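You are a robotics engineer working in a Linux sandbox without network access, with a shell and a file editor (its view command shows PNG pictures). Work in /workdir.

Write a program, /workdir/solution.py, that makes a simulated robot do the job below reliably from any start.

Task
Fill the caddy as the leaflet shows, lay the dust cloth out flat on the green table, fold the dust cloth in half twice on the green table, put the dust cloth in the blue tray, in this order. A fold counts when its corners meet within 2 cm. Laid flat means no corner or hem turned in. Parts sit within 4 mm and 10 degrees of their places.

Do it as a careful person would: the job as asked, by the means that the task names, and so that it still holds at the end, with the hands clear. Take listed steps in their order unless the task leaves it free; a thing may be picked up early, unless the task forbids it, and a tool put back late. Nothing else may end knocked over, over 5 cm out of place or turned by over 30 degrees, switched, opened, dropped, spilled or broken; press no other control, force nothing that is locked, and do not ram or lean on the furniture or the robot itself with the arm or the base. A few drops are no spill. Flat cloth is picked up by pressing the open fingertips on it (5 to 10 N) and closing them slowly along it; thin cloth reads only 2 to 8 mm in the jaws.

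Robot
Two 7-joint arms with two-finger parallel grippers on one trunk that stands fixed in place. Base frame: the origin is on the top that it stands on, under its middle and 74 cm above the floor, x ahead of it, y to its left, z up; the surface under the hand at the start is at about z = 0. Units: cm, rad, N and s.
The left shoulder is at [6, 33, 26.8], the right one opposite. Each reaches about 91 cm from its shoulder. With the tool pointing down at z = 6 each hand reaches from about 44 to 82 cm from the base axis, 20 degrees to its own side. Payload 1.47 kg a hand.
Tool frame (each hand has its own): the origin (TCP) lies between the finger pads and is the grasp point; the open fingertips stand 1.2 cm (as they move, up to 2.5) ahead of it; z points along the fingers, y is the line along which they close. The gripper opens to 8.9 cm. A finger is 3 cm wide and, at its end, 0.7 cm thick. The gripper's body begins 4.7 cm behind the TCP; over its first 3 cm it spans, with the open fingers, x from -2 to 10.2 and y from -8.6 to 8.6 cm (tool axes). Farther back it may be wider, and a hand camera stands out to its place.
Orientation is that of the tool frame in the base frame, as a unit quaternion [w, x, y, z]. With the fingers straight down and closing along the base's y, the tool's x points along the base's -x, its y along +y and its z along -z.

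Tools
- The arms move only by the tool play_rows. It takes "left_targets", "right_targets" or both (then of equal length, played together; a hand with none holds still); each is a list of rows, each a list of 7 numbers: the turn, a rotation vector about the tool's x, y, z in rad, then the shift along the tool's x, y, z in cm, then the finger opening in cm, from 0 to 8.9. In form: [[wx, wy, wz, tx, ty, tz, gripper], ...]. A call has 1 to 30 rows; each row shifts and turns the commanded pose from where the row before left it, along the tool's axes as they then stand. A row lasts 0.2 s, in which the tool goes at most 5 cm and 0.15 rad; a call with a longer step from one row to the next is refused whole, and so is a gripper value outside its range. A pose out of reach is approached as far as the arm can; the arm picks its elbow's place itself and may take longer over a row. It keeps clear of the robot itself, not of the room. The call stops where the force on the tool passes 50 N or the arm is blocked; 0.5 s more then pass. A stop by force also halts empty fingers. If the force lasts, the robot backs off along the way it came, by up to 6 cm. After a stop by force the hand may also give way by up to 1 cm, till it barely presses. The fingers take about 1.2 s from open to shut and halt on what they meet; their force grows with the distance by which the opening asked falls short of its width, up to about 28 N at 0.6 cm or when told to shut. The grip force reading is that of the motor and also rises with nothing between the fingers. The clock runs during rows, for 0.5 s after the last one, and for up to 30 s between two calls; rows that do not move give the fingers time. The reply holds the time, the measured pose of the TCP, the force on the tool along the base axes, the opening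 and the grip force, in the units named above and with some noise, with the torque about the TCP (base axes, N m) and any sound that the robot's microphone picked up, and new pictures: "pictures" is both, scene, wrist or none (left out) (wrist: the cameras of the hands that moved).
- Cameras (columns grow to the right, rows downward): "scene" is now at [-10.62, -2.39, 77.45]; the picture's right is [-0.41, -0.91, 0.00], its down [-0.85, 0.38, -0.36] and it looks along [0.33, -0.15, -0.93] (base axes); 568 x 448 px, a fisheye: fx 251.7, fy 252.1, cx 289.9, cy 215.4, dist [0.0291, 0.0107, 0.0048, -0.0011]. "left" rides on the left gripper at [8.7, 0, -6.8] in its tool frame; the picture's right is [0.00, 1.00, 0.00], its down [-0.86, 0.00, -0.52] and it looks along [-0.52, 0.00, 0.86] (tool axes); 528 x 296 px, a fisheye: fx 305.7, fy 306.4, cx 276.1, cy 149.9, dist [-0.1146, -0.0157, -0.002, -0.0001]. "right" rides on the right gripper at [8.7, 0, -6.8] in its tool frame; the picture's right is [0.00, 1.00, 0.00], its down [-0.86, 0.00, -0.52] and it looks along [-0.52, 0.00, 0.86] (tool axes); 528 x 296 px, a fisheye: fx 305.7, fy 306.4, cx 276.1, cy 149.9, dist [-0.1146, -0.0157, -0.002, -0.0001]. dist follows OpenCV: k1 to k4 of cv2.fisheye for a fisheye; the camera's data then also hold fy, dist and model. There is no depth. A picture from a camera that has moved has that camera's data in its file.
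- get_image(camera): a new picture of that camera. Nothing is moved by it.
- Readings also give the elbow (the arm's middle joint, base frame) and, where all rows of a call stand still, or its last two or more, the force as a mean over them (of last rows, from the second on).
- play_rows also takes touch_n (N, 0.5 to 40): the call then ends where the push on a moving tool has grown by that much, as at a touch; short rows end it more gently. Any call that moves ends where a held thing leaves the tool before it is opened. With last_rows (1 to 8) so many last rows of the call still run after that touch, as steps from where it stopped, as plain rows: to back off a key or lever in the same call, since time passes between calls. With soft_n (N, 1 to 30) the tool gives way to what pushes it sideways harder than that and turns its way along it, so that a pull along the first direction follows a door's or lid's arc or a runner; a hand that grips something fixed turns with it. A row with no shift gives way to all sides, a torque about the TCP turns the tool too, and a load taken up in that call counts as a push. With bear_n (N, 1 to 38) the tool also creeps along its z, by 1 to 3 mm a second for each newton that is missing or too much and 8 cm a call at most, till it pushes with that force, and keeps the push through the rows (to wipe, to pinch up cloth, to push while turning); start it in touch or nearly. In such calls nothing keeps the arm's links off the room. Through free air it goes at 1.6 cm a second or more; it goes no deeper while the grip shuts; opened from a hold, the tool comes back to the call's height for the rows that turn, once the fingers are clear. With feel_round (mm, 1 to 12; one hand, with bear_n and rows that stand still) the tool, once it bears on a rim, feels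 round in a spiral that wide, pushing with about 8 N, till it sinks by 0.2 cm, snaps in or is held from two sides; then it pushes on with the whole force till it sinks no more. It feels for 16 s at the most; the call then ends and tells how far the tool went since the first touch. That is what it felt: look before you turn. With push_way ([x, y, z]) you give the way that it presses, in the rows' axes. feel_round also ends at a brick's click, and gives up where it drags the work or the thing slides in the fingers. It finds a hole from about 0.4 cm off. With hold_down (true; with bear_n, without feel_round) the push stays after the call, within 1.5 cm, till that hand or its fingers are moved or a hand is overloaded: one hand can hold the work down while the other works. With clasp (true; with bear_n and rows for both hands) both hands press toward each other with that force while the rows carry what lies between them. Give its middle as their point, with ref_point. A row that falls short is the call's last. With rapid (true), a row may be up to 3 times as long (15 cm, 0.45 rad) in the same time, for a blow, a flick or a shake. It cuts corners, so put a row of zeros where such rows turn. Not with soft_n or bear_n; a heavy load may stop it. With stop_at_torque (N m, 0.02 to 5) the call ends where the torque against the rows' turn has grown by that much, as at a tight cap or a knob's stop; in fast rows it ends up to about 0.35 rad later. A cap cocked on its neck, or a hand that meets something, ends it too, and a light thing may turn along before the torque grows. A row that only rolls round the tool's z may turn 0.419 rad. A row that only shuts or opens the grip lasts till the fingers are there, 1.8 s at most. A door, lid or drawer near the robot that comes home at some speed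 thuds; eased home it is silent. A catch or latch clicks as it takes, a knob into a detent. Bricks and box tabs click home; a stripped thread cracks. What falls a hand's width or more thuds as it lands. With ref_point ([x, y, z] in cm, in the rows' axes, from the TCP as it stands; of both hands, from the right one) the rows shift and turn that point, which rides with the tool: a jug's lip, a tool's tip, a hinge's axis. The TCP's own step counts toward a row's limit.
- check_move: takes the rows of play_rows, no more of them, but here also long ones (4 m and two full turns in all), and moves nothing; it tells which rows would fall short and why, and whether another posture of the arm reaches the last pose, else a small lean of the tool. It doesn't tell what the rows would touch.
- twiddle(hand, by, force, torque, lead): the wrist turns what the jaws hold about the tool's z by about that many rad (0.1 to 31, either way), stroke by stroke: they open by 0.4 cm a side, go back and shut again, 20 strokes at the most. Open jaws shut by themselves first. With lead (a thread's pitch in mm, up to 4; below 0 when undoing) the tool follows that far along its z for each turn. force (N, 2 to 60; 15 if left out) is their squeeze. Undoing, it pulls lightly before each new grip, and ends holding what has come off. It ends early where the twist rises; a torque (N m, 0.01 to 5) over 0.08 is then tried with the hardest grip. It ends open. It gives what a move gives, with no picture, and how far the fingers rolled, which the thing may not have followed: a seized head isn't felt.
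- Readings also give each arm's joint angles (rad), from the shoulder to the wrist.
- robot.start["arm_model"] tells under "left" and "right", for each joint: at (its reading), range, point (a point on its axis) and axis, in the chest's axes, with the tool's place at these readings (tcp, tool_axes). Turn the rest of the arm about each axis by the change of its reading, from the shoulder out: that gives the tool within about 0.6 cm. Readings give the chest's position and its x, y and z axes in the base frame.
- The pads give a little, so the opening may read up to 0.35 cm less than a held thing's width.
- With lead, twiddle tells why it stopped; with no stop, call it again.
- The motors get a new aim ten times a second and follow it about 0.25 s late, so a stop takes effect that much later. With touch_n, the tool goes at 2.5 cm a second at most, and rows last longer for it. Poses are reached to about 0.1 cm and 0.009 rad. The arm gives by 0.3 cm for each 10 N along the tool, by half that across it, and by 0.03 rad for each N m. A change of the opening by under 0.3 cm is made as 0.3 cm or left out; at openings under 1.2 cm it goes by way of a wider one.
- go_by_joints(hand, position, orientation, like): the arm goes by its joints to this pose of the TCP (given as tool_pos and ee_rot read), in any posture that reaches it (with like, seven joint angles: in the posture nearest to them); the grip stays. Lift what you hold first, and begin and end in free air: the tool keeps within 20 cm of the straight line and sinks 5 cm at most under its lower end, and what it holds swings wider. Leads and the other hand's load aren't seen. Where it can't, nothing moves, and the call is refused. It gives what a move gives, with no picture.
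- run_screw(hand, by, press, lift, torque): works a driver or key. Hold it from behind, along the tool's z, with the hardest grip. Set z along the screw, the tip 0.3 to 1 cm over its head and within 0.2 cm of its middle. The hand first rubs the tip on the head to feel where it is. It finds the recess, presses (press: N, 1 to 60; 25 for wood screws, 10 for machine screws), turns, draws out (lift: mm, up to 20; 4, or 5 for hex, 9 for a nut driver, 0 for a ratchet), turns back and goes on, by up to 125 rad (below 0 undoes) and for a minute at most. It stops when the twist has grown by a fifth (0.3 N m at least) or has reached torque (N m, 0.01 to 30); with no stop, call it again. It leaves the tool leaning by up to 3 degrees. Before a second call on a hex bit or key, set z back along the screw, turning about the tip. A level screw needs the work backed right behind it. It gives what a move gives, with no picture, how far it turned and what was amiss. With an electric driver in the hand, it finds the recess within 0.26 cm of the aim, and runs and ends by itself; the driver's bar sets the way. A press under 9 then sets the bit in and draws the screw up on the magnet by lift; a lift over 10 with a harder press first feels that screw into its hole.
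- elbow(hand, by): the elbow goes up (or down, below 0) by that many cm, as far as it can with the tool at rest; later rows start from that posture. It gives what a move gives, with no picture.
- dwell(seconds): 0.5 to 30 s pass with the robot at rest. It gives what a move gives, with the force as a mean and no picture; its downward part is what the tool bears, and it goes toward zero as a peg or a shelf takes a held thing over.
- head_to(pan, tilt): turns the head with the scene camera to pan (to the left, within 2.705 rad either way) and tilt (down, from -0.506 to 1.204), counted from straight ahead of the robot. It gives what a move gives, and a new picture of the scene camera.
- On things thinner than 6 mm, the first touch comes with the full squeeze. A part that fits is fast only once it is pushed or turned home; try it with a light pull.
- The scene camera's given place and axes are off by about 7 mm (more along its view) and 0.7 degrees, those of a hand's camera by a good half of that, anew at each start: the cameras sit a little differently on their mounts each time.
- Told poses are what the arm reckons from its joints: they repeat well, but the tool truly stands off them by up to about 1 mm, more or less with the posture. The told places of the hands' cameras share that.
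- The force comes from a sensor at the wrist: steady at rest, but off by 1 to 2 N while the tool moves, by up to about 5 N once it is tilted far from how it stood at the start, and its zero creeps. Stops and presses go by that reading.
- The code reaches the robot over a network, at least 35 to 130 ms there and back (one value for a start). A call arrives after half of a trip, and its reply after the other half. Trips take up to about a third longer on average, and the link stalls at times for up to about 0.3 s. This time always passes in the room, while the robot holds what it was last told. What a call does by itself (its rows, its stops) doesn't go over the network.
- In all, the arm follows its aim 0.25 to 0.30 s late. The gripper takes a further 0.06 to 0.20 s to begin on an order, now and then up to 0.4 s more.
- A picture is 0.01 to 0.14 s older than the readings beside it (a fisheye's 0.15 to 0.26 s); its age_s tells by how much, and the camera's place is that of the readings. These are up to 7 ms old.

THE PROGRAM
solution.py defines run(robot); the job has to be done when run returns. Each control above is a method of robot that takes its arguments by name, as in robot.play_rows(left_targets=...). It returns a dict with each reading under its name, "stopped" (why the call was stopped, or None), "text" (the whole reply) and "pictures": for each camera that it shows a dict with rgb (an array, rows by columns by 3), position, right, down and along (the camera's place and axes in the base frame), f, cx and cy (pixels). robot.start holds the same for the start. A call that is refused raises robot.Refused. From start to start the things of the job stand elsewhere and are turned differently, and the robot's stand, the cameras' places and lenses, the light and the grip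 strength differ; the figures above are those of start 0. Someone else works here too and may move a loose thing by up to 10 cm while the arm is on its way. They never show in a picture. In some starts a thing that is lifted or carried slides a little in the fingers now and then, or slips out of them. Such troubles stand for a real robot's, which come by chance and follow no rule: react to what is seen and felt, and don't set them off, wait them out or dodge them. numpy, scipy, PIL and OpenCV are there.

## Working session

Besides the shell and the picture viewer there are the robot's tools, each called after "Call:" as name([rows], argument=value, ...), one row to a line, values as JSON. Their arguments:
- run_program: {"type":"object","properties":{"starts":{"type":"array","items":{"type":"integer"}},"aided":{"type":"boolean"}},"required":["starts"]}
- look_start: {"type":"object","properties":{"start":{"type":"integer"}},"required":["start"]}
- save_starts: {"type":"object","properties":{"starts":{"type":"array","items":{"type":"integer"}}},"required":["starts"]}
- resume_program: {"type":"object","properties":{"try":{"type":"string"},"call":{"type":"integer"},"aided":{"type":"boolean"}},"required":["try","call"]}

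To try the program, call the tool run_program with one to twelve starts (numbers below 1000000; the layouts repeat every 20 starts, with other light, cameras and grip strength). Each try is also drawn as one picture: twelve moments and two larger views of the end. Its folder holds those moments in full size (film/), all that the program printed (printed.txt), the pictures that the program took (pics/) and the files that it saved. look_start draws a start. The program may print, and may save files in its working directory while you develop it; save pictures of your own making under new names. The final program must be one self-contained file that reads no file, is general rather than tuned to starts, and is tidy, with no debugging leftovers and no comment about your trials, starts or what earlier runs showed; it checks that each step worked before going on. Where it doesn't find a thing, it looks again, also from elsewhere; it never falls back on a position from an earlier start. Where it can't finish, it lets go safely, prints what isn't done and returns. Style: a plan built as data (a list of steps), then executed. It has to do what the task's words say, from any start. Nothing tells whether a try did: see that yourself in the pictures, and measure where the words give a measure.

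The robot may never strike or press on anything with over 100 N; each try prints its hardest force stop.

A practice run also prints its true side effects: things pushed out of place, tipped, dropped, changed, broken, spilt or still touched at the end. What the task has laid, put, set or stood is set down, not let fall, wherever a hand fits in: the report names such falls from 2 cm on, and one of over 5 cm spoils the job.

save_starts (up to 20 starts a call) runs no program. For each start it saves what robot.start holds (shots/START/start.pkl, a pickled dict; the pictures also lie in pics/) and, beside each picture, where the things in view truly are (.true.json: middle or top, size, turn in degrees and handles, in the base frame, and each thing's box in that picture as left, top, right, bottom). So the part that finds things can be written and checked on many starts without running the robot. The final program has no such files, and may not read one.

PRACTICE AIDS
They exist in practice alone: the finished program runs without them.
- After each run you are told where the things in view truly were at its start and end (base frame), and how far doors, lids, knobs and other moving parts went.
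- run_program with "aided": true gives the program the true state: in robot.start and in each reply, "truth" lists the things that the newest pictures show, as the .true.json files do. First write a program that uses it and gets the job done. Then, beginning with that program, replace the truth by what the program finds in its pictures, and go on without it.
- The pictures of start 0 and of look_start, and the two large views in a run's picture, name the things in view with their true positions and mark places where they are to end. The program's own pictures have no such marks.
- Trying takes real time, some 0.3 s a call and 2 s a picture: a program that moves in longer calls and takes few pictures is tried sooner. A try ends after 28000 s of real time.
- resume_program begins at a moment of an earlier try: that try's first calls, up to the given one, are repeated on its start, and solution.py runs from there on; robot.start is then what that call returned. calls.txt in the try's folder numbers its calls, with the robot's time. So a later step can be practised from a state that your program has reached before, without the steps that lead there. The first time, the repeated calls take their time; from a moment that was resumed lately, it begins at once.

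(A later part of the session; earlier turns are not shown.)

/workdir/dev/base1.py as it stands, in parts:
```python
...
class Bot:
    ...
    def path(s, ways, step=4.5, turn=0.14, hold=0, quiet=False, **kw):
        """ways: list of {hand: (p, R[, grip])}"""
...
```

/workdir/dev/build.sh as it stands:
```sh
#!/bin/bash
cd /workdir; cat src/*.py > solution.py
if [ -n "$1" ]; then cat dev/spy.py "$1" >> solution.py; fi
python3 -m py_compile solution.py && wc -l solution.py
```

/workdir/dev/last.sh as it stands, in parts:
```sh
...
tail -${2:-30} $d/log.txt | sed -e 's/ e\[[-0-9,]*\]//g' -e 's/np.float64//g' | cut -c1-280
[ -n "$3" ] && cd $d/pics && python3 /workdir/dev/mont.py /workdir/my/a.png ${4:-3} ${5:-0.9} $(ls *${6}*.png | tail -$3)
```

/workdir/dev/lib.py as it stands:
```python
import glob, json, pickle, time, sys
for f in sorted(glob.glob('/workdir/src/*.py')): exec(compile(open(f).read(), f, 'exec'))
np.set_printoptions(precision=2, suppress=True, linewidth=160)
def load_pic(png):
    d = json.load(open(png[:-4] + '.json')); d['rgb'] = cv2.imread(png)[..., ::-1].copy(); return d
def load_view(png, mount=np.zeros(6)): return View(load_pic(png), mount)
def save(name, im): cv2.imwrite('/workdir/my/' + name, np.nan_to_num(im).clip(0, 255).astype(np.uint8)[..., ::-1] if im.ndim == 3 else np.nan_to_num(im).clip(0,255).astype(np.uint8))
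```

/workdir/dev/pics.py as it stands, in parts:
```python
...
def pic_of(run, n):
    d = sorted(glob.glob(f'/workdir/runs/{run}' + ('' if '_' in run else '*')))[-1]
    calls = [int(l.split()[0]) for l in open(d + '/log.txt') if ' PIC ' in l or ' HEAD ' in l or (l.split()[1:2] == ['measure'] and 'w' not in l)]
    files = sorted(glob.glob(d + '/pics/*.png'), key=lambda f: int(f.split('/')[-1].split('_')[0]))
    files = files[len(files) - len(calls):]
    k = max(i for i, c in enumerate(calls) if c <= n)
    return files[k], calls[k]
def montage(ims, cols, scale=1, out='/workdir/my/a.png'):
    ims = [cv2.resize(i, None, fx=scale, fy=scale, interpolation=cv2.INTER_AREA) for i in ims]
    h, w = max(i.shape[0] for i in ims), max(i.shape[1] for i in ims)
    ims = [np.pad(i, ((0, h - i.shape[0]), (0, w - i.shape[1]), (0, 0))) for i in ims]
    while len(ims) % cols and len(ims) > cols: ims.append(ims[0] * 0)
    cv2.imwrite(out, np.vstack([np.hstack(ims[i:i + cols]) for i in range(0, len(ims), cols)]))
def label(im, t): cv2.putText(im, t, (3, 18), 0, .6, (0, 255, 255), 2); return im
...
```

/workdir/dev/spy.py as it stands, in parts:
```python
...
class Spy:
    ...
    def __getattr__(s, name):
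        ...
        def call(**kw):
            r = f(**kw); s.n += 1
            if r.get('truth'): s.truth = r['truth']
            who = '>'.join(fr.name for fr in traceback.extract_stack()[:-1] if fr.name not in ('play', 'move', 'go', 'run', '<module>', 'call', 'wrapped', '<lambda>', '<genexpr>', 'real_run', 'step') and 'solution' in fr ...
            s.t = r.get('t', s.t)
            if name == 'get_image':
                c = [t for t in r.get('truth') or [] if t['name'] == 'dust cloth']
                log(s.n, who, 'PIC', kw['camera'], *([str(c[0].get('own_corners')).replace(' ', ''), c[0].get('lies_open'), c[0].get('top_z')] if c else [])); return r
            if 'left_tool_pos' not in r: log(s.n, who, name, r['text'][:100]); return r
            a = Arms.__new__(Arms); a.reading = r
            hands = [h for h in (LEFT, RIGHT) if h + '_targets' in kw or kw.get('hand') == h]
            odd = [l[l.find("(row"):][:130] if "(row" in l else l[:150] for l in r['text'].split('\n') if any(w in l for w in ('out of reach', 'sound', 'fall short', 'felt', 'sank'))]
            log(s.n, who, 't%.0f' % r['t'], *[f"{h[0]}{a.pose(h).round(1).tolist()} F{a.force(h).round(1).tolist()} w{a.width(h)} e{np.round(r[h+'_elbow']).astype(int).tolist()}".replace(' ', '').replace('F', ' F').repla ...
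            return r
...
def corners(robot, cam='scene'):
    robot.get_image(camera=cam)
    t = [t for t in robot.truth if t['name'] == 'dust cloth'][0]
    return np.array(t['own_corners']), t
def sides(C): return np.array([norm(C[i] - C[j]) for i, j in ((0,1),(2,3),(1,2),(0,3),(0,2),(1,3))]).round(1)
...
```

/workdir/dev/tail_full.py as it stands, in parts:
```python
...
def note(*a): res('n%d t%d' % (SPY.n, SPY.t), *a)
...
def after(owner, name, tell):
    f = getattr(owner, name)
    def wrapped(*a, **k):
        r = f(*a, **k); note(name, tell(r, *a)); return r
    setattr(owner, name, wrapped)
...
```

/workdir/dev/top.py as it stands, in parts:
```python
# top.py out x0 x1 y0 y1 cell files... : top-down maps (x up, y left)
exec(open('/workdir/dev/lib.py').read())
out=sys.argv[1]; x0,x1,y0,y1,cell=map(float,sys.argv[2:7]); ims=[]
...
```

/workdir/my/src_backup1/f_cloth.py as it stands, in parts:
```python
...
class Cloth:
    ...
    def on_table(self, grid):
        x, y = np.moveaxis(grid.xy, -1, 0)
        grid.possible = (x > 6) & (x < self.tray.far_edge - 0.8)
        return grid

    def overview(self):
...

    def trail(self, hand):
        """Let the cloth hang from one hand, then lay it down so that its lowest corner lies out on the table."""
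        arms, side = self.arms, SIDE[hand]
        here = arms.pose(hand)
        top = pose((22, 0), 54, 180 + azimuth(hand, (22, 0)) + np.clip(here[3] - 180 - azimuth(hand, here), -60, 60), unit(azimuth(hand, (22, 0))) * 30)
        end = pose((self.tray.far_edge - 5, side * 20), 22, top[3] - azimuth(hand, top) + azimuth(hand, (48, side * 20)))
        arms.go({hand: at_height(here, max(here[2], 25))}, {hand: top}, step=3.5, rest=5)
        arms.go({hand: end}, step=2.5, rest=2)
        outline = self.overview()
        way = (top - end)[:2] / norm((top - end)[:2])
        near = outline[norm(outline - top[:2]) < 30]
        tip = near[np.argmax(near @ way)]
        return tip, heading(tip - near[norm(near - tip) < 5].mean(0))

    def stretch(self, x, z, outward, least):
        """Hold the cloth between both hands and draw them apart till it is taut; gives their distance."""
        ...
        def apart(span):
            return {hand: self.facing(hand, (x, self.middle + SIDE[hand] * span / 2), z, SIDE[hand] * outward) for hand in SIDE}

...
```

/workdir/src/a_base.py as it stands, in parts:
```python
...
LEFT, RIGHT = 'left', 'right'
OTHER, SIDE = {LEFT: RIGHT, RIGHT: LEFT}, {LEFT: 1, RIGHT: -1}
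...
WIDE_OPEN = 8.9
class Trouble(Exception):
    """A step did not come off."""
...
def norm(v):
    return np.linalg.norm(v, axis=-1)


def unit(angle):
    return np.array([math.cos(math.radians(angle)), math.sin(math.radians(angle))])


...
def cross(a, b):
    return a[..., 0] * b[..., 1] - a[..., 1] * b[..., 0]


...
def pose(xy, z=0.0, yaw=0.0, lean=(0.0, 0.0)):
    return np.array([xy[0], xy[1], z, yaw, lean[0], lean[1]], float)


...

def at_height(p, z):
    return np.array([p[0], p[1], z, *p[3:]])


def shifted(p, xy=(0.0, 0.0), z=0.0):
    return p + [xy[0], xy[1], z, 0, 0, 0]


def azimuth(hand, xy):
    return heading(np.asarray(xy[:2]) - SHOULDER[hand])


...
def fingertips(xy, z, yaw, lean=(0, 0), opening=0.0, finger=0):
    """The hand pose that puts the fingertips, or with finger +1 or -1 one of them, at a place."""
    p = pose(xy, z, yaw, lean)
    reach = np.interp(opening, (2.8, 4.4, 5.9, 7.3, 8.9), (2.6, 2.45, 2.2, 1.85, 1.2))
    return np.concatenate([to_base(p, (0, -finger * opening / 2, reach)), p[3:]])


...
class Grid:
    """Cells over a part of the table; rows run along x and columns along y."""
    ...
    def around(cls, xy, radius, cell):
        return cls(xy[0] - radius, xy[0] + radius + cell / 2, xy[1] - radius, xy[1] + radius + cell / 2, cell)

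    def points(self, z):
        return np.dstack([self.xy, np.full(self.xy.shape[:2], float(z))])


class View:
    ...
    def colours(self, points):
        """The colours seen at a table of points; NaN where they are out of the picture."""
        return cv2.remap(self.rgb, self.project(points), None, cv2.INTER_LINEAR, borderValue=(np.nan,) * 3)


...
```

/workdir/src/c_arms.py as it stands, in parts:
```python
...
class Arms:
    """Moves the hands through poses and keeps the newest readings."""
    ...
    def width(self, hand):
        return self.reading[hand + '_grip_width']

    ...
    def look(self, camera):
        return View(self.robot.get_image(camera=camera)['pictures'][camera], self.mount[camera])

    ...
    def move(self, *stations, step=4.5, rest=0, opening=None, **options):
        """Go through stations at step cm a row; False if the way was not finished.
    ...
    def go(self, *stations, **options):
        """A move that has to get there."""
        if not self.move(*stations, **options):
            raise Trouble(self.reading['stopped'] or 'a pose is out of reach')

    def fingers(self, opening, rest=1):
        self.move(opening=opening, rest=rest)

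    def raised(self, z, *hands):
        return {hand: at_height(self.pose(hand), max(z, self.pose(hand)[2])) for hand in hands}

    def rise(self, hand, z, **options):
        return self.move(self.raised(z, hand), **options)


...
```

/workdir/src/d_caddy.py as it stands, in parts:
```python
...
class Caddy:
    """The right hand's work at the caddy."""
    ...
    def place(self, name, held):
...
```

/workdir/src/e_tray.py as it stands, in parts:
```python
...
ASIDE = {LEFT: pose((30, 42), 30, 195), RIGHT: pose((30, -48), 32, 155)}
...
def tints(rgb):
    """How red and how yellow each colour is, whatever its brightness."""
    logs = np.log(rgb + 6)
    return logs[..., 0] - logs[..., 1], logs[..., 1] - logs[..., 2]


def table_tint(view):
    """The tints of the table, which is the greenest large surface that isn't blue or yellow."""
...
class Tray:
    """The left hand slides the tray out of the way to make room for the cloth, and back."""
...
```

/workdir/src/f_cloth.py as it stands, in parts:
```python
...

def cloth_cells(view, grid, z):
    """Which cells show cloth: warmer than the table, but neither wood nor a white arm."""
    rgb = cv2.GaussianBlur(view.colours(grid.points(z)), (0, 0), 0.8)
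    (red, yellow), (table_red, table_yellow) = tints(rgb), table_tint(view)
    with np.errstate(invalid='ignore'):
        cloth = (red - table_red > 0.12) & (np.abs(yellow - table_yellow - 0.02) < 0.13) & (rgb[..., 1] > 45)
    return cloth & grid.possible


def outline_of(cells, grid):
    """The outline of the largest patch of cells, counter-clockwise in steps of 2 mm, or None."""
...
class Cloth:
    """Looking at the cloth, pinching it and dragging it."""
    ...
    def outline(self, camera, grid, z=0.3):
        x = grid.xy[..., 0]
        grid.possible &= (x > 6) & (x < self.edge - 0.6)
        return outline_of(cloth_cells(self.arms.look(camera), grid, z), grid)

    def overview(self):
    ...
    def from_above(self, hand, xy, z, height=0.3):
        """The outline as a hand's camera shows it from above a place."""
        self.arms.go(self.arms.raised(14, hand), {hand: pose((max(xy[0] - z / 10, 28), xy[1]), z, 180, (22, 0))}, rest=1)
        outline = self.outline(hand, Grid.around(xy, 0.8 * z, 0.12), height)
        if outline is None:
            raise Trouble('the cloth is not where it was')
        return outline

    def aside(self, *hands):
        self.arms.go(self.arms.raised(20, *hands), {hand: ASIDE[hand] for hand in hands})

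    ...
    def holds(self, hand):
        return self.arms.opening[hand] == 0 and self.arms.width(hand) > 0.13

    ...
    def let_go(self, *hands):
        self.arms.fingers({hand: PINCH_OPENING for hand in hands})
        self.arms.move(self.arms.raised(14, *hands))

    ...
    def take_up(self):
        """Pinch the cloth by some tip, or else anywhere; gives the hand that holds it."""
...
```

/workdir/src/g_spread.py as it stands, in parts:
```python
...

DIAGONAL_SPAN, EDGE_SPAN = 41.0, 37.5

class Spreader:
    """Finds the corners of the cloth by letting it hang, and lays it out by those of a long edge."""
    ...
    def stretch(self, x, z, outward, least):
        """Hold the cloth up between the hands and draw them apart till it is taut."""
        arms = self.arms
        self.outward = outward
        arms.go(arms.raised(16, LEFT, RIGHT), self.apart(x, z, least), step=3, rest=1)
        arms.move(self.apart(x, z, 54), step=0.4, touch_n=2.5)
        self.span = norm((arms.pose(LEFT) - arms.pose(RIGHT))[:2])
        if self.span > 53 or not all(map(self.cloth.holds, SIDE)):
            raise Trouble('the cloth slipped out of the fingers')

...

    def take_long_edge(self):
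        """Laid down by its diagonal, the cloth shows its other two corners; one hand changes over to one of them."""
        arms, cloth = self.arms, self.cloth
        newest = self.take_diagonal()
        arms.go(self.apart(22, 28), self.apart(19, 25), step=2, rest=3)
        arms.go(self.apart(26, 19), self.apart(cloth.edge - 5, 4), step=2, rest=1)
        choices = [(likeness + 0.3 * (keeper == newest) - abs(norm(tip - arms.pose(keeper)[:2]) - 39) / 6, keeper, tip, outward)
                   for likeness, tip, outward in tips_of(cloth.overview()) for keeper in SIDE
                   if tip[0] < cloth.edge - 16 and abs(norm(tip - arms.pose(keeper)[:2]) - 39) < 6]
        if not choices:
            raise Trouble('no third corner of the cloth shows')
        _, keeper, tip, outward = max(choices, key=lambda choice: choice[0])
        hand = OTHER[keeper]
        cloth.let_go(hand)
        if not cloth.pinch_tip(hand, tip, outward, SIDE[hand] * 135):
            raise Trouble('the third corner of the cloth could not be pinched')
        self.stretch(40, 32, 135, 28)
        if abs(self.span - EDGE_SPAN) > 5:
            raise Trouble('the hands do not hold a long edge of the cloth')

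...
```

View /workdir/my/a.png

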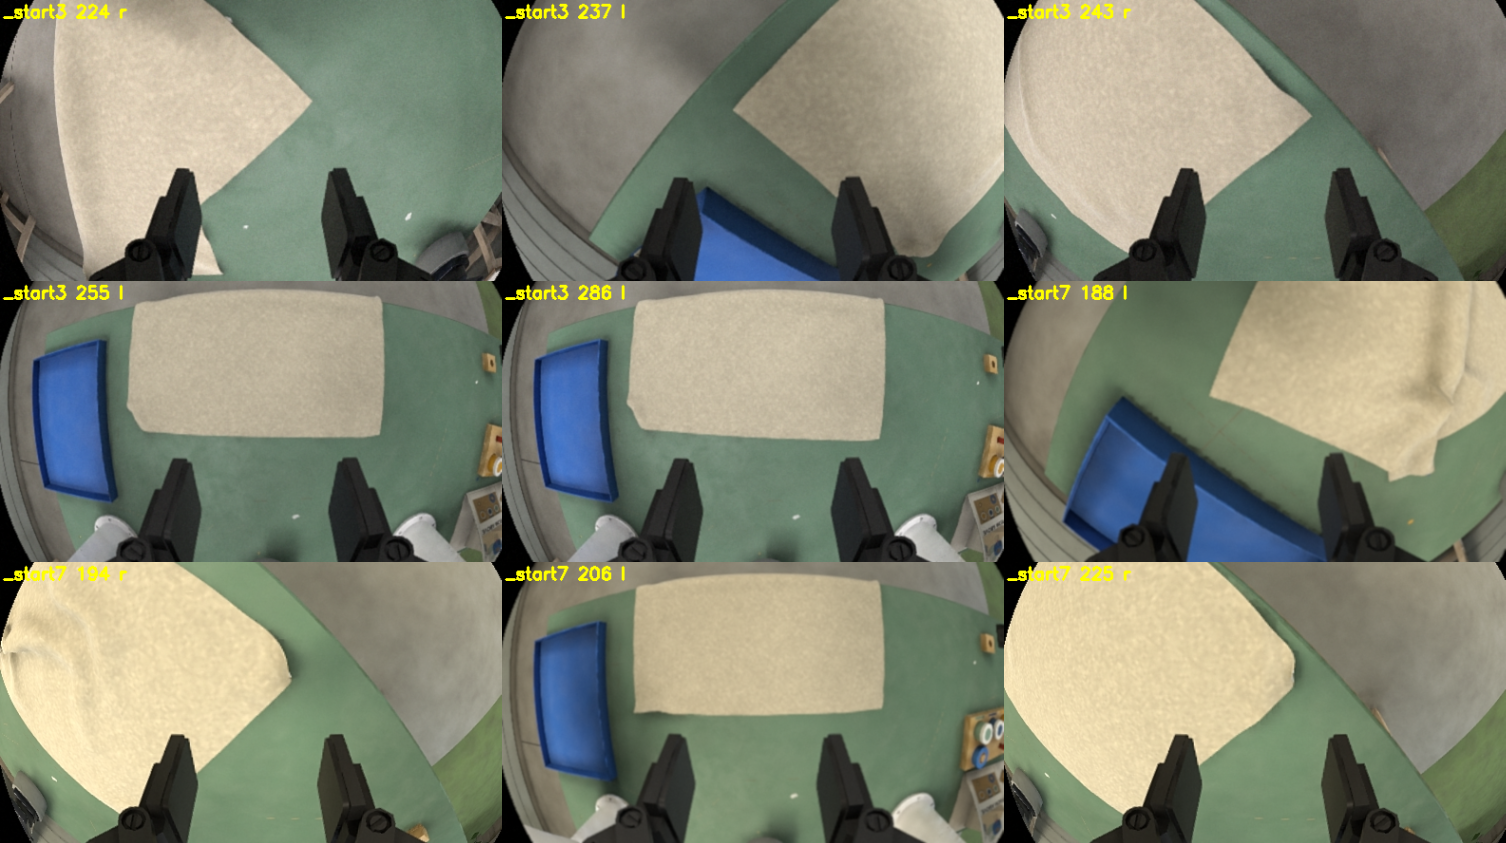

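```bash
cd /workdir; cat > dev/zoom.py <<'E'
# zoom.py radius cols run:n:x:y ... top-down crops
import sys; sys.path.insert(0,'/workdir/dev'); import pics
exec(open('/workdir/dev/lib.py').read())
r=float(sys.argv[1]); ims=[]
for a in sys.argv[3:]:
    run,n,x,y=a.split(':'); f,c=pics.pic_of(run.replace('s','_start'),int(n))
    g=Grid.around((float(x),float(y)),r,r/150); im=np.nan_to_num(load_view(f).colours(g.points(0.2)))[::-1,::-1,::-1].clip(0,255).astype(np.uint8).copy()
    ims.append(pics.label(im,f'{run} {c}'))
pics.montage(ims,int(sys.argv[2]))
E
python3 dev/zoom.py 6 5 047s3:205:36:16 047s3:255:32:21 047s3:264:23:21 047s3:295:23:21 047s7:163:24:-7 047s7:194:48:-18 047s7:215:50:-21 047s7:225:50:-19 047s7:256:50:-19 047s7:215:23:21; grep PIC runs/047_start7/log.txt | awk '$1>140 && $1<172' | sed -e 's/lay_flat>//; s/>outline>look PIC//; s/take_long_edge>//' | cut -c1-150;
```

```text
141 take_diagonal>take_up>pinch_tip right [[36.5,-14.3,0.4],[27.3,-16.1,2.0],[23.9,-26.4,2.2],[31.9,-34.7,0.1]] 0.28 6.5
147 take_diagonal>trail>overview scene [[43.9,-0.2,0.1],[21.0,1.3,0.1],[40.6,-11.6,0.1],[48.2,-18.7,4.8]] 0.27 12.7
149 take_diagonal>pinch_tip left [[43.9,-0.2,0.1],[21.0,1.3,0.1],[40.6,-11.6,0.1],[48.2,-18.7,4.8]] 0.27 12.7
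161 take_diagonal>trail>overview scene [[48.7,14.4,0.1],[45.3,20.2,6.9],[32.8,-4.1,0.1],[20.1,-6.3,0.1]] 0.37 10.7
163 take_diagonal>pinch_tip right [[48.7,14.4,0.1],[45.4,20.2,7.0],[32.8,-4.1,0.1],[20.1,-6.3,0.1]] 0.37 10.7
171 overview scene [[43.4,12.1,0.1],[48.5,22.7,2.7],[34.4,-10.9,0.1],[50.8,-21.9,4.1]] 0.34 7.5
```

View /workdir/my/a.png

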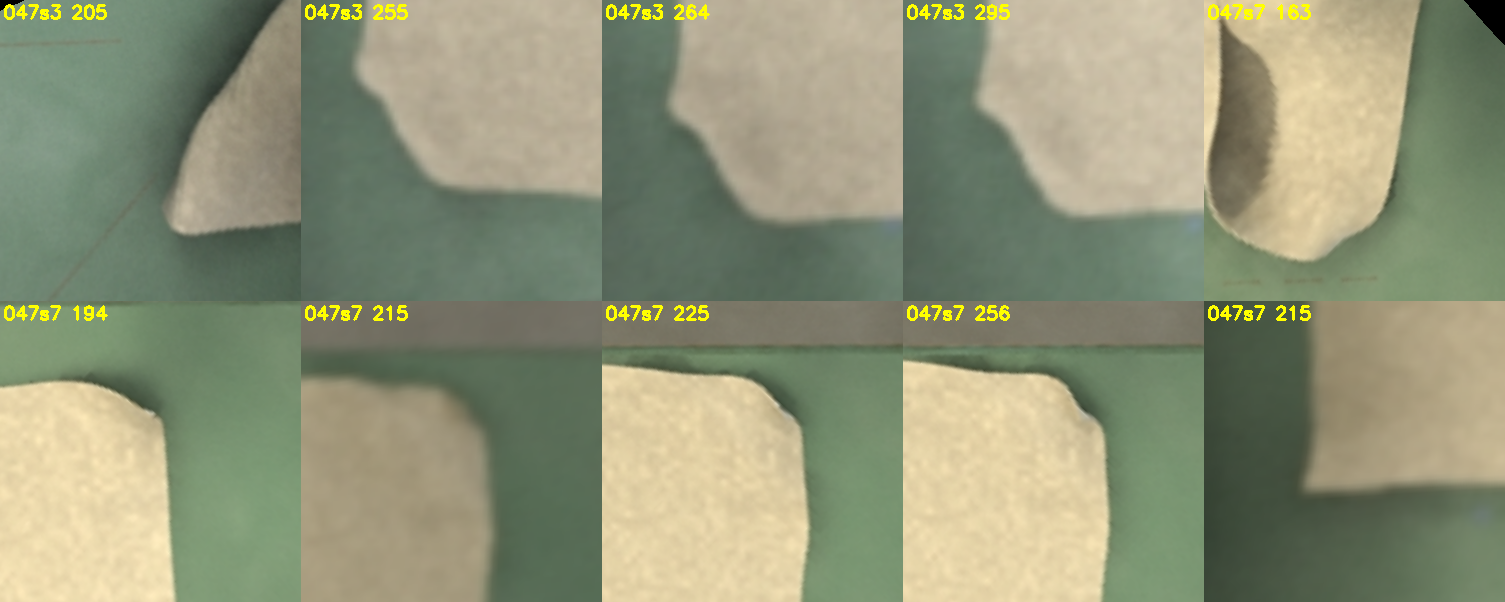

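```bash
cd /workdir
cat > dev/exp.py <<'E'
def setup(robot, state):
    global SPY
    SPY = Spy(robot); arms = Arms(SPY); caddy, tray = Caddy(arms), Tray(arms); cloth = Cloth(arms, caddy, tray)
    for o, d in zip((arms, caddy, tray, cloth), pickle.load(open('/workdir/runs/' + state, 'rb'))[1]): o.__dict__.update(d)
    if 'left_tool_pos' not in arms.reading: arms.reading = SPY.dwell(seconds=0.5)
    for h in SIDE: arms.opening[h] = 0 if arms.width(h) < 1.5 else round(min(arms.width(h), 8.9), 1)
    return SPY, arms, caddy, tray, cloth
def rep(tag, cam='scene'):
    C, t = corners(SPY, cam); note(tag, str(C.tolist()).replace(' ', ''), sides(C), t['lies_open'], t['top_z']); return C
E
cat > my/t.py <<'E'
def run(robot):
    robot, arms, caddy, tray, cloth = setup(robot, '047_start7/state_135.pkl')
    rep('start'); robot.dwell(seconds=30); robot.dwell(seconds=30); C = rep('60 s')
    def at(inside, z): return {RIGHT: fingertips(corner - unit(-45) * inside, z, 225)}
    for hold in (1, 10):
        corner = np.array([C[0, 0] - 0.1, C[2, 1] + 0.1])
        arms.go(at(2.5, 10), opening={RIGHT: 0}, rest=2); arms.look(RIGHT)
        arms.go(at(3.0, 0.9), at(0.9, 0.8), step=0.6); rep('pushed', RIGHT)
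        arms.move(at(0.9, -0.1), step=0.3, touch_n=6); arms.move(opening={RIGHT: 0}, rest=3, bear_n=10, hold_down=True); robot.dwell(seconds=hold); rep('pressed')
        arms.go(at(2.5, 10), rest=3); C = rep('after %d s' % hold, RIGHT)
        robot.dwell(seconds=10); C = rep('10 s later')
E
cat dev/tail_full.py dev/exp.py my/t.py > my/tail.py; dev/build.sh my/tail.py
```

```text
1629 solution.py
```

Call:
resume_program(try="047_start7", call=215, aided=true)

```text
start 7: the program ran to its end; ended at 562 s after 28 calls; force stops 0; side effects: none; picture: runs/048_start7/film.png
truly, at the start (base frame, cm): touch-up caddy middle [23.6, -55.1, 2.7], turned -85.0 degrees; green paint sample middle [45.5, -75.7, 3.0], turned -117.0 degrees; blue paint sample middle [49.7, -67.2, 3.0], turned -161.0 degrees; yellow paint sample middle [21.6, -72.1, 3.0], turned -140.0 degrees; small tape roll middle [37.4, -50.9, 1.2], turned -93.0 degrees; round sash brush middle [46.0, -53.0, 6.9], turned 90.0 degrees; dust cloth middle [31.4, -26.9, 1.9], its own corners [[36.5, -14.3, 0.4], [27.3, -16.1, 2.0], [23.9, -26.4, 2.2], [31.9, -34.7, 0.1]], 28% lying open; green table top [24.0, -20.0, 0.0], turned 90.0 degrees; blue tray top [28.4, 8.6, 0.4], turned 87.0 degrees; leaflet middle [5.1, -69.0, 13.3], turned 90.0 degrees; blue tray middle [28.4, 8.6, 1.8], turned 87.0 degrees
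truly, at the end (base frame, cm): touch-up caddy middle [23.6, -55.1, 2.7], turned -85.0 degrees; green paint sample middle [25.8, -48.7, 3.6], turned -166.0 degrees; blue paint sample middle [26.3, -54.8, 3.6], turned 169.0 degrees; yellow paint sample middle [26.8, -61.0, 3.6], turned -136.0 degrees; small tape roll middle [19.8, -50.0, 3.8], turned -44.0 degrees; round sash brush middle [20.8, -61.5, 6.9], turned 110.0 degrees; dust cloth middle [37.1, -0.2, 0.1], its own corners [[52.9, 22.1, 0.5], [21.6, 22.2, 1.2], [21.0, -22.3, 0.1], [51.6, -22.4, 1.3]], 99% lying open; green table top [24.0, -20.0, 0.0], turned 90.0 degrees; blue tray top [32.6, 42.1, 0.4], turned 90.0 degrees
```

```bash
cd /workdir; cat runs/048*/res.txt; python3 dev/pics.py 0.95 3 048:7,9,15,18,20,26
```

```text
n1 t0 start [[52.9,22.1,0.5],[21.6,22.2,1.2],[21.0,-22.3,0.1],[50.9,-21.8,1.4]] [31.3 29.9 44.5 44.  54.7 52.9] 0.99 1.4
n4 t502 60 s [[52.9,22.1,0.5],[21.6,22.2,1.2],[21.0,-22.3,0.1],[50.9,-21.8,1.4]] [31.3 29.9 44.5 44.  54.7 52.9] 0.99 1.4
n8 t511 pushed [[52.9,22.1,0.5],[21.6,22.2,1.2],[21.0,-22.3,0.1],[51.9,-22.6,0.9]] [31.3 30.9 44.5 44.7 54.7 54.1] 0.99 1.2
n12 t516 pressed [[52.9,22.1,0.5],[21.6,22.2,1.2],[21.0,-22.3,0.1],[52.3,-22.7,0.0]] [31.3 31.3 44.5 44.8 54.7 54.4] 0.99 1.2
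n14 t518 after 1 s [[52.9,22.1,0.5],[21.6,22.2,1.2],[21.0,-22.3,0.1],[51.6,-22.4,1.3]] [31.3 30.6 44.5 44.5 54.7 53.8] 0.99 1.3
n16 t529 10 s later [[52.9,22.1,0.5],[21.6,22.2,1.2],[21.0,-22.3,0.1],[51.6,-22.4,1.3]] [31.3 30.6 44.5 44.5 54.7 53.8] 0.99 1.3
n20 t535 pushed [[52.9,22.1,0.5],[21.6,22.2,1.2],[21.0,-22.3,0.1],[51.9,-22.6,0.9]] [31.3 30.9 44.5 44.7 54.7 54.1] 0.99 1.2
n24 t548 pressed [[52.9,22.1,0.5],[21.6,22.2,1.2],[21.0,-22.3,0.1],[52.2,-22.7,0.0]] [31.3 31.2 44.5 44.8 54.7 54.3] 0.99 1.2
n26 t550 after 10 s [[52.9,22.1,0.5],[21.6,22.2,1.2],[21.0,-22.3,0.1],[51.6,-22.4,1.3]] [31.3 30.6 44.5 44.5 54.7 53.8] 0.99 1.3
n28 t561 10 s later [[52.9,22.1,0.5],[21.6,22.2,1.2],[21.0,-22.3,0.1],[51.6,-22.4,1.3]] [31.3 30.6 44.5 44.5 54.7 53.8] 0.99 1.3
```

```bash
cd /workdir
python3 - <<'E'
p='src/f_cloth.py'; s=open(p).read()
s=s.replace('''def cloth_cells(view, grid, z):
    """Which cells show cloth: warmer than the table, but neither wood nor a white arm."""
    rgb = cv2.GaussianBlur(view.colours(grid.points(z)), (0, 0), 0.8)
    (red, yellow), (table_red, table_yellow) = tints(rgb), table_tint(view)
    with np.errstate(invalid='ignore'):
        cloth = (red - table_red > 0.12) & (np.abs(yellow - table_yellow - 0.02) < 0.13) & (rgb[..., 1] > 45)
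    return cloth & grid.possible
''','''def cloth_cells(view, points):
    """At which of a table of points cloth is seen: warmer than the table, but neither wood nor a white arm."""
    rgb = cv2.GaussianBlur(view.colours(points), (0, 0), 0.8)
    (red, yellow), (table_red, table_yellow) = tints(rgb), table_tint(view)
    with np.errstate(invalid='ignore'):
        return (red - table_red > 0.12) & (np.abs(yellow - table_yellow - 0.02) < 0.13) & (rgb[..., 1] > 45)
''')
s=s.replace('''        x = grid.xy[..., 0]
        grid.possible &= (x > 6) & (x < self.edge - 0.6)
        return outline_of(cloth_cells(self.arms.look(camera), grid, z), grid)
''','''        x, y = np.moveaxis(grid.xy, -1, 0)
        on_table = (x > 6) & (x < self.edge - 0.6) & (y < self.tray.left_edge - 2)
        return outline_of(cloth_cells(self.arms.look(camera), grid.points(z)) & on_table, grid)
''')
s=s.replace('''        self.arms.go(self.arms.raised(14, hand), {hand: pose((max(xy[0] - z / 10, 28), xy[1]), z, 180, (22, 0))}, rest=1)
''','''        self.arms.go(self.arms.raised(14, hand), {hand: pose((max(xy[0] - z / 10, 28), xy[1]), z, 180, (22, 0))},
                     opening={hand: WIDE_OPEN}, rest=1)
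''')
open(p,'w').write(s)

p='src/g_spread.py'; s=open(p).read()
a=s.index('    def trail'); b=s.index('    def take_long_edge')
s=s[:a]+'''    def sight_lowest(self, hand, plumb, way):
        """The ray from a hand's camera to the lowest point of the cloth that hangs at a place."""
        self.arms.go({hand: pose(plumb - unit(way) * 18, 46, way + 180, unit(way) * 68)}, opening={hand: WIDE_OPEN}, rest=2)
        view, grid = self.arms.look(hand), Grid(6, 52, -14, 14, 0.15)

        def in_space(places):
            return np.concatenate([plumb + places[..., 1:] * unit(way + 90), places[..., :1]], -1)

        outline = outline_of(cloth_cells(view, in_space(grid.xy)), grid)
        if outline is None:
            raise Trouble('the hanging cloth is not in view')
        return view.place, in_space(outline[outline[:, 0] < outline[:, 0].min() + 0.4].mean(0)) - view.place

    def catch_lowest(self, holder):
        """Let the cloth hang from one hand; the other takes its lowest point, which is a corner."""
        arms, cloth, hand = self.arms, self.cloth, OTHER[holder]
        plumb, side = np.array([cloth.edge - 15, cloth.centre]), SIDE[hand]
        out, way = azimuth(holder, plumb), -side * 90
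        arms.go(arms.raised(30, holder), {holder: fingertips(plumb, 66, out + 180 + side * 90, unit(out) * 55)}, step=3.5)
        for _ in range(3):
            tip = meeting_point([self.sight_lowest(hand, plumb, way + side * turn) for turn in (-35, 10)])
            if norm(tip[:2] - plumb) < 10 and 10 < tip[2] < 48:
                grip = pose(tip, tip[2] + 2.5, way + 180, unit(way) * 75)
                arms.go({hand: shifted(grip, unit(way) * -10)}, step=3.5)
                arms.go({hand: grip}, step=2)
                arms.fingers({hand: 0})
                if cloth.holds(hand):
                    cloth.outward[hand] = 0
                    arms.go({hand: shifted(grip, (0, side * 10), 4), holder: shifted(at_height(arms.pose(holder), tip[2] + 14), (0, -side * 10))}, step=3)
                    return
                arms.go({hand: shifted(grip, unit(way) * -14)}, opening={hand: WIDE_OPEN})
        raise Trouble('the hanging corner of the cloth could not be caught')

    def take_diagonal(self):
        """End with opposite corners in the hands; gives the hand that gripped last."""
        cloth = self.cloth
        holder = cloth.take_up()
        for _ in range(4):
            self.catch_lowest(holder)
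            self.stretch(34, 28, 90, 25)
            if self.span > DIAGONAL_SPAN:
                return OTHER[holder]
            self.arms.go(self.apart(34, 28, 25))
            cloth.let_go(holder)
            cloth.aside(holder)
            holder = OTHER[holder]
        raise Trouble('no opposite corners of the cloth were found')

'''+s[b:]
s=s.replace("DIAGONAL_SPAN, EDGE_SPAN = 41.0, 37.5","DIAGONAL_SPAN, EDGE_SPAN = 44.0, 37.5")
s=s.replace("self.apart(x, z, 54)","self.apart(x, z, 56)").replace("self.span > 53","self.span > 55")
open(p,'w').write(s)
p='src/a_base.py'; s=open(p).read()
s=s.replace('''def at_height(p, z):''','''def meeting_point(rays):
    """The point nearest to some rays, each a start and a direction."""
    across = [np.eye(3) - np.outer(way, way) / (way @ way) for _, way in rays]
    return np.linalg.solve(sum(across), sum(a @ start for a, (start, _) in zip(across, rays)))


def at_height(p, z):''')
open(p,'w').write(s)
p='dev/tail_full.py'; s=open(p).read()
import re
s=re.sub(r"after\(Spreader, 'trail'.*\n","""after(Spreader, 'catch_lowest', lambda r, s, h: '%s w %s' % (OTHER[h], s.arms.width(OTHER[h])))
real_meeting = meeting_point
def meeting_point(rays):
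    p = real_meeting(rays); c = [t for t in SPY.truth if t['name'] == 'dust cloth']
    note('  tip', p.round(1), 'miss %.1f' % norm(np.cross(p - rays[0][0], rays[0][1]) / norm(rays[0][1])), 'true', min(c[0]['own_corners'], key=lambda q: q[2]) if c else ''); return p
""",s)
open(p,'w').write(s)
E
cat > my/t.py <<'E'
def run(robot):
    global SPY
    SPY = robot = Spy(robot); arms = Arms(SPY); caddy, tray = Caddy(arms), Tray(arms); cloth = Cloth(arms, caddy, tray); sp = Spreader(cloth)
    caddy.where = pose((30, -80)); tray.where = pose((33, 42), 0, 90); tray.far_edge = 54; tray.left_edge = 42
    try:
        arms.rise(RIGHT, 40); arms.go({RIGHT: pose((30, -55), 42, 180, (25, 0)), LEFT: pose((40, 25), 32, 90)}, ASIDE)
        arms.reading = robot.head_to(pan=0, tilt=1.05)
        sp.take_diagonal(); rep('diagonal')
        sp.stretch(34, 34, 90, 36); rep('diagonal')
    except Trouble as e: note('!!', e, '>'.join(f.name for f in traceback.extract_tb(e.__traceback__)[1:] if f.name != 'wrapped'))
E
sed -i "s/            if 'left_tool_pos' not in r: log/            if name == 'head_to': log(s.n, who, 'HEAD '); return r\n&/" dev/spy.py
cat dev/tail_full.py dev/exp.py my/t.py > my/tail.py; dev/build.sh my/tail.py
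```

```text
1644 solution.py
```

Call:
run_program(starts=[3,0,7,18,2,9], aided=true)

```text
start 3: the program ran to its end; ended at 85 s after 29 calls; force stops 0; side effects: kit cloth is still touched; picture: runs/049_start3/film.png
truly, at the start (base frame, cm): touch-up caddy middle [24.1, -62.4, 2.7], turned 83.0 degrees; green paint sample middle [42.5, -78.0, 3.0], turned 52.0 degrees; blue paint sample middle [43.0, -42.0, 3.0], turned -106.0 degrees; yellow paint sample middle [36.9, -57.7, 3.0], turned -135.0 degrees; small tape roll middle [47.8, -59.2, 1.2], turned -169.0 degrees; round sash brush middle [46.0, -53.0, 6.9], turned 90.0 degrees; dust cloth middle [29.3, -24.2, 2.4], its own corners [[40.2, -14.4, 0.5], [27.5, -13.0, 0.1], [23.5, -18.0, 0.1], [27.0, -32.5, 0.5]], 22% lying open; green table top [24.0, -20.0, 0.0], turned 90.0 degrees; blue tray top [23.3, 9.7, 0.4], turned 94.0 degrees; leaflet middle [5.2, -69.0, 13.3], turned 90.0 degrees; blue tray middle [23.3, 9.7, 1.8], turned 94.0 degrees
truly, at the end (base frame, cm): touch-up caddy middle [24.1, -62.4, 2.7], turned 83.0 degrees; green paint sample middle [42.5, -78.0, 3.0], turned 52.0 degrees; blue paint sample middle [43.0, -42.0, 3.0], turned -106.0 degrees; yellow paint sample middle [36.9, -57.7, 3.0], turned -135.0 degrees; small tape roll middle [47.8, -59.2, 1.2], turned -169.0 degrees; round sash brush middle [46.0, -53.0, 6.9], turned 90.0 degrees; dust cloth middle [32.2, -2.0, 31.5], its own corners [[26.7, -12.4, 27.5], [33.3, -20.9, 33.3], [31.4, 7.5, 13.6], [33.8, 26.3, 37.6]], 22% lying open; green table top [24.0, -20.0, 0.0], turned 90.0 degrees; blue tray top [23.3, 9.7, 0.4], turned 94.0 degrees; blue tray middle [23.3, 9.7, 1.8], turned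 94.0 degrees

start 0: the program ran to its end; ended at 53 s after 26 calls; force stops 0; side effects: kit cloth is still touched; picture: runs/049_start0/film.png
truly, at the start (base frame, cm): touch-up caddy middle [26.6, -72.2, 2.7], turned 82.0 degrees; green paint sample middle [40.1, -74.8, 3.0], turned 171.0 degrees; blue paint sample middle [47.4, -73.0, 3.0], turned 150.0 degrees; yellow paint sample middle [26.9, -48.6, 3.0], turned 2.0 degrees; small tape roll middle [51.1, -54.1, 1.2], turned -79.0 degrees; round sash brush middle [46.0, -63.0, 6.9], turned 90.0 degrees; dust cloth middle [33.0, -25.5, 2.4], its own corners [[36.5, -13.3, 0.4], [27.0, -15.6, 1.7], [22.8, -23.0, 0.1], [36.8, -32.9, 0.1]], 22% lying open; green table top [24.0, -30.0, 0.0], turned 90.0 degrees; blue tray top [26.5, 8.8, 0.4], turned 116.0 degrees; leaflet middle [7.3, -74.4, 13.3], turned 89.0 degrees; blue tray middle [26.5, 8.8, 1.8], turned 116.0 degrees
truly, at the end (base frame, cm): touch-up caddy middle [26.6, -72.2, 2.7], turned 82.0 degrees; green paint sample middle [40.1, -74.8, 3.0], turned 171.0 degrees; blue paint sample middle [47.4, -73.0, 3.0], turned 150.0 degrees; yellow paint sample middle [26.9, -48.6, 3.0], turned 2.0 degrees; small tape roll middle [51.1, -54.1, 1.2], turned -79.0 degrees; round sash brush middle [46.0, -63.0, 6.9], turned 90.0 degrees; dust cloth middle [41.4, -0.2, 43.2], its own corners [[43.3, -0.4, 40.9], [41.7, -1.5, 64.8], [42.4, -9.3, 28.2], [48.2, 3.3, 19.0]], 15% lying open; green table top [24.0, -30.0, 0.0], turned 90.0 degrees; blue tray top [26.5, 8.8, 0.4], turned 116.0 degrees

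start 7: the program ran to its end; ended at 61 s after 26 calls; force stops 0; side effects: kit cloth is still touched; picture: runs/049_start7/film.png
truly, at the start (base frame, cm): touch-up caddy middle [23.6, -55.1, 2.7], turned -85.0 degrees; green paint sample middle [45.5, -75.7, 3.0], turned -117.0 degrees; blue paint sample middle [49.7, -67.2, 3.0], turned -161.0 degrees; yellow paint sample middle [21.6, -72.1, 3.0], turned -140.0 degrees; small tape roll middle [37.4, -50.9, 1.2], turned -93.0 degrees; round sash brush middle [46.0, -53.0, 6.9], turned 90.0 degrees; dust cloth middle [31.4, -26.9, 1.9], its own corners [[36.5, -14.3, 0.4], [27.3, -16.1, 2.0], [23.9, -26.4, 2.2], [31.9, -34.7, 0.1]], 28% lying open; green table top [24.0, -20.0, 0.0], turned 90.0 degrees; blue tray top [28.4, 8.6, 0.4], turned 87.0 degrees; leaflet middle [5.1, -69.0, 13.3], turned 90.0 degrees; blue tray middle [28.4, 8.6, 1.8], turned 87.0 degrees
truly, at the end (base frame, cm): touch-up caddy middle [23.6, -55.1, 2.7], turned -85.0 degrees; green paint sample middle [45.5, -75.7, 3.0], turned -117.0 degrees; blue paint sample middle [49.7, -67.2, 3.0], turned -161.0 degrees; yellow paint sample middle [21.6, -72.1, 3.0], turned -140.0 degrees; small tape roll middle [37.4, -50.9, 1.2], turned -93.0 degrees; round sash brush middle [46.0, -53.0, 6.9], turned 90.0 degrees; dust cloth middle [40.4, -1.8, 39.9], its own corners [[35.4, 3.0, 37.0], [39.2, -0.7, 65.8], [33.3, 3.2, 25.8], [47.3, -4.1, 15.8]], 14% lying open; green table top [24.0, -20.0, 0.0], turned 90.0 degrees; blue tray top [28.4, 8.6, 0.4], turned 87.0 degrees

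start 18: the program ran to its end; ended at 72 s after 29 calls; force stops 0; side effects: kit cloth is still touched; picture: runs/049_start18/film.png
truly, at the start (base frame, cm): touch-up caddy middle [23.8, -58.8, 2.7], turned 97.0 degrees; green paint sample middle [35.4, -37.7, 3.0], turned 155.0 degrees; blue paint sample middle [39.3, -62.2, 3.0], turned 19.0 degrees; yellow paint sample middle [45.5, -38.9, 3.0], turned 166.0 degrees; small tape roll middle [36.5, -76.4, 1.2], turned -17.0 degrees; round sash brush middle [46.0, -53.0, 6.9], turned 90.0 degrees; dust cloth middle [33.4, -23.7, 2.6], its own corners [[44.9, -15.6, 1.3], [32.5, -13.4, 0.1], [28.5, -18.8, 0.1], [31.4, -31.4, 1.9]], 22% lying open; green table top [24.0, -20.0, 0.0], turned 90.0 degrees; blue tray top [27.3, 7.3, 0.4], turned 79.0 degrees; leaflet middle [5.1, -69.0, 13.3], turned 90.0 degrees; blue tray middle [27.3, 7.3, 1.8], turned 79.0 degrees
truly, at the end (base frame, cm): touch-up caddy middle [23.8, -58.8, 2.7], turned 97.0 degrees; green paint sample middle [35.4, -37.7, 3.0], turned 155.0 degrees; blue paint sample middle [39.3, -62.2, 3.0], turned 19.0 degrees; yellow paint sample middle [45.5, -38.9, 3.0], turned 166.0 degrees; small tape roll middle [36.5, -76.4, 1.2], turned -17.0 degrees; round sash brush middle [46.0, -53.0, 6.9], turned 90.0 degrees; dust cloth middle [31.8, -1.2, 30.4], its own corners [[31.7, -4.6, 32.1], [37.6, -23.6, 33.1], [31.6, 4.0, 10.4], [34.0, 27.4, 31.4]], 23% lying open; green table top [24.0, -20.0, 0.0], turned 90.0 degrees; blue tray top [27.3, 7.3, 0.4], turned 79.0 degrees; blue tray middle [27.3, 7.3, 1.8], turned 79.0 degrees

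start 2: the program ran to its end; ended at 58 s after 26 calls; force stops 0; side effects: kit cloth is still touched; picture: runs/049_start2/film.png
truly, at the start (base frame, cm): touch-up caddy middle [24.6, -72.6, 2.7], turned 81.0 degrees; green paint sample middle [48.9, -56.8, 3.0], turned -151.0 degrees; blue paint sample middle [36.8, -76.6, 3.0], turned 170.0 degrees; yellow paint sample middle [47.7, -81.2, 3.0], turned 69.0 degrees; small tape roll middle [30.8, -92.2, 1.2], turned -123.0 degrees; round sash brush middle [46.0, -63.0, 6.9], turned 90.0 degrees; dust cloth middle [30.4, -30.3, 2.3], its own corners [[42.2, -20.5, 1.0], [29.6, -17.8, 0.1], [23.8, -23.6, 0.3], [30.2, -38.3, 0.1]], 24% lying open; green table top [24.0, -30.0, 0.0], turned 90.0 degrees; blue tray top [30.3, 8.7, 0.4], turned 86.0 degrees; leaflet middle [5.1, -79.0, 13.3], turned 90.0 degrees; blue tray middle [30.3, 8.7, 1.8], turned 86.0 degrees
truly, at the end (base frame, cm): touch-up caddy middle [24.6, -72.6, 2.7], turned 81.0 degrees; green paint sample middle [48.9, -56.8, 3.0], turned -151.0 degrees; blue paint sample middle [36.8, -76.6, 3.0], turned 170.0 degrees; yellow paint sample middle [47.7, -81.2, 3.0], turned 69.0 degrees; small tape roll middle [30.8, -92.2, 1.2], turned -123.0 degrees; round sash brush middle [46.0, -63.0, 6.9], turned 90.0 degrees; dust cloth middle [39.6, 1.0, 44.1], its own corners [[37.0, 0.2, 44.9], [38.9, -0.4, 62.3], [48.3, -0.8, 27.2], [40.4, 3.8, 19.5]], 14% lying open; green table top [24.0, -30.0, 0.0], turned 90.0 degrees; blue tray top [30.3, 8.7, 0.4], turned 86.0 degrees

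start 9: the program ran to its end; ended at 55 s after 26 calls; force stops 0; side effects: kit cloth is still touched; picture: runs/049_start9/film.png
truly, at the start (base frame, cm): touch-up caddy middle [24.0, -63.8, 2.7], turned 96.0 degrees; green paint sample middle [42.6, -38.0, 3.0], turned 178.0 degrees; blue paint sample middle [48.7, -63.2, 3.0], turned 91.0 degrees; yellow paint sample middle [50.3, -42.5, 3.0], turned 164.0 degrees; small tape roll middle [41.6, -66.5, 1.2], turned 4.0 degrees; round sash brush middle [46.0, -53.0, 6.9], turned 90.0 degrees; dust cloth middle [31.2, -20.7, 2.1], its own corners [[34.4, -8.9, 1.5], [25.4, -12.1, 0.1], [24.5, -16.8, 0.1], [34.1, -30.1, 1.3]], 23% lying open; green table top [24.0, -20.0, 0.0], turned 90.0 degrees; blue tray top [25.1, 10.3, 0.4], turned 105.0 degrees; blue tray middle [25.1, 10.3, 1.8], turned 105.0 degrees; leaflet middle [5.4, -69.1, 13.3], turned 91.0 degrees
truly, at the end (base frame, cm): touch-up caddy middle [24.0, -63.8, 2.7], turned 96.0 degrees; green paint sample middle [42.6, -38.0, 3.0], turned 178.0 degrees; blue paint sample middle [48.7, -63.2, 3.0], turned 91.0 degrees; yellow paint sample middle [50.3, -42.5, 3.0], turned 164.0 degrees; small tape roll middle [41.6, -66.5, 1.2], turned 4.0 degrees; round sash brush middle [46.0, -53.0, 6.9], turned 90.0 degrees; dust cloth middle [40.5, -0.6, 44.2], its own corners [[38.1, 5.1, 41.6], [38.1, 1.0, 63.6], [36.9, 1.5, 39.6], [44.0, -5.9, 25.5]], 13% lying open; green table top [24.0, -20.0, 0.0], turned 90.0 degrees; blue tray top [25.1, 10.3, 0.4], turned 105.0 degrees
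```

```bash
cd /workdir; for d in runs/049*; do echo "== $d"; cat $d/res.txt | cut -c1-200; done
```

```text
== runs/049_start0
n13 t25 pinch_tip right True w 1.35
n18 t39   tip [46.   7.5 26.1] miss 2.0 true [48.1, 3.3, 19.0]
n22 t46   tip [45.9  7.3 25.7] miss 2.0 true [48.2, 3.3, 19.0]
n26 t53   tip [46.   7.5 26.1] miss 2.0 true [48.2, 3.3, 19.1]
n26 t53 !! the hanging corner of the cloth could not be caught take_diagonal>catch_lowest
== runs/049_start18
n13 t27 pinch_tip right True w 0.28
n18 t43   tip [40.7  6.5 22.1] miss 0.2 true [40.2, 3.3, 18.5]
n22 t51 catch_lowest left w 0.21
n25 t66 stretch 44.3 w [0.21, 0.23]
n26 t66 diagonal [[31.8,-4.4,25.7],[37.5,-23.5,27.2],[34.2,3.4,5.2],[34.0,27.3,25.6]] [20.  31.4 34.9 31.8 22.1 50.9] 0.21 31.9
n28 t71 stretch 44.6 w [0.21, 0.23]
n29 t71 diagonal [[31.7,-4.6,32.1],[37.6,-23.6,33.1],[32.5,3.7,10.8],[33.8,27.4,31.5]] [19.9 31.5 35.6 32.1 22.9 51.2] 0.23 37.9
== runs/049_start2
n13 t29 pinch_tip right True w 0.81
n18 t44   tip [44.3  9.3 30.1] miss 1.6 true [40.4, 3.8, 19.5]
n22 t51   tip [44.2  9.4 30.1] miss 1.6 true [40.4, 3.8, 19.5]
n26 t58   tip [44.2  9.6 30.4] miss 1.5 true [40.4, 3.8, 19.5]
n26 t58 !! the hanging corner of the cloth could not be caught take_diagonal>catch_lowest
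== runs/049_start3
n13 t35 pinch_tip right True w 0.32
n18 t50   tip [43.1  6.  21.1] miss 1.0 true [43.6, 6.2, 19.0]
n22 t63 catch_lowest left w 0.2
n25 t79 stretch 46.0 w [0.2, 0.28]
n26 t79 diagonal [[27.3,-11.2,21.8],[33.3,-20.9,27.3],[30.8,7.5,7.7],[33.6,26.5,31.6]] [12.7 30.7 34.6 39.5 23.7 47.6] 0.22 33.2
n28 t84 stretch 45.8 w [0.2, 0.28]
n29 t84 diagonal [[26.6,-12.4,27.7],[33.2,-20.9,33.3],[32.7,6.7,14.5],[33.8,26.3,37.6]] [12.1 30.3 33.4 40.6 24.  47.4] 0.21 39.0
== runs/049_start7
n13 t31 pinch_tip right True w 0.29
n18 t46   tip [46.7  6.6 26.5] miss 3.1 true [47.3, -4.0, 15.8]
n22 t53   tip [46.7  6.6 26.1] miss 2.9 true [47.2, -4.2, 15.8]
n26 t61   tip [46.7  6.5 26. ] miss 2.9 true [47.3, -4.1, 15.8]
n26 t61 !! the hanging corner of the cloth could not be caught take_diagonal>catch_lowest
== runs/049_start9
n13 t26 pinch_tip right True w 0.95
n18 t40   tip [45.4  8.  28.4] miss 2.4 true [43.8, -6.0, 25.5]
n22 t47   tip [45.6  7.7 27.4] miss 2.2 true [44.1, -5.9, 25.5]
n26 t54   tip [45.5  7.9 27.9] miss 2.3 true [44.0, -5.9, 25.5]
n26 t54 !! the hanging corner of the cloth could not be caught take_diagonal>catch_lowest
```

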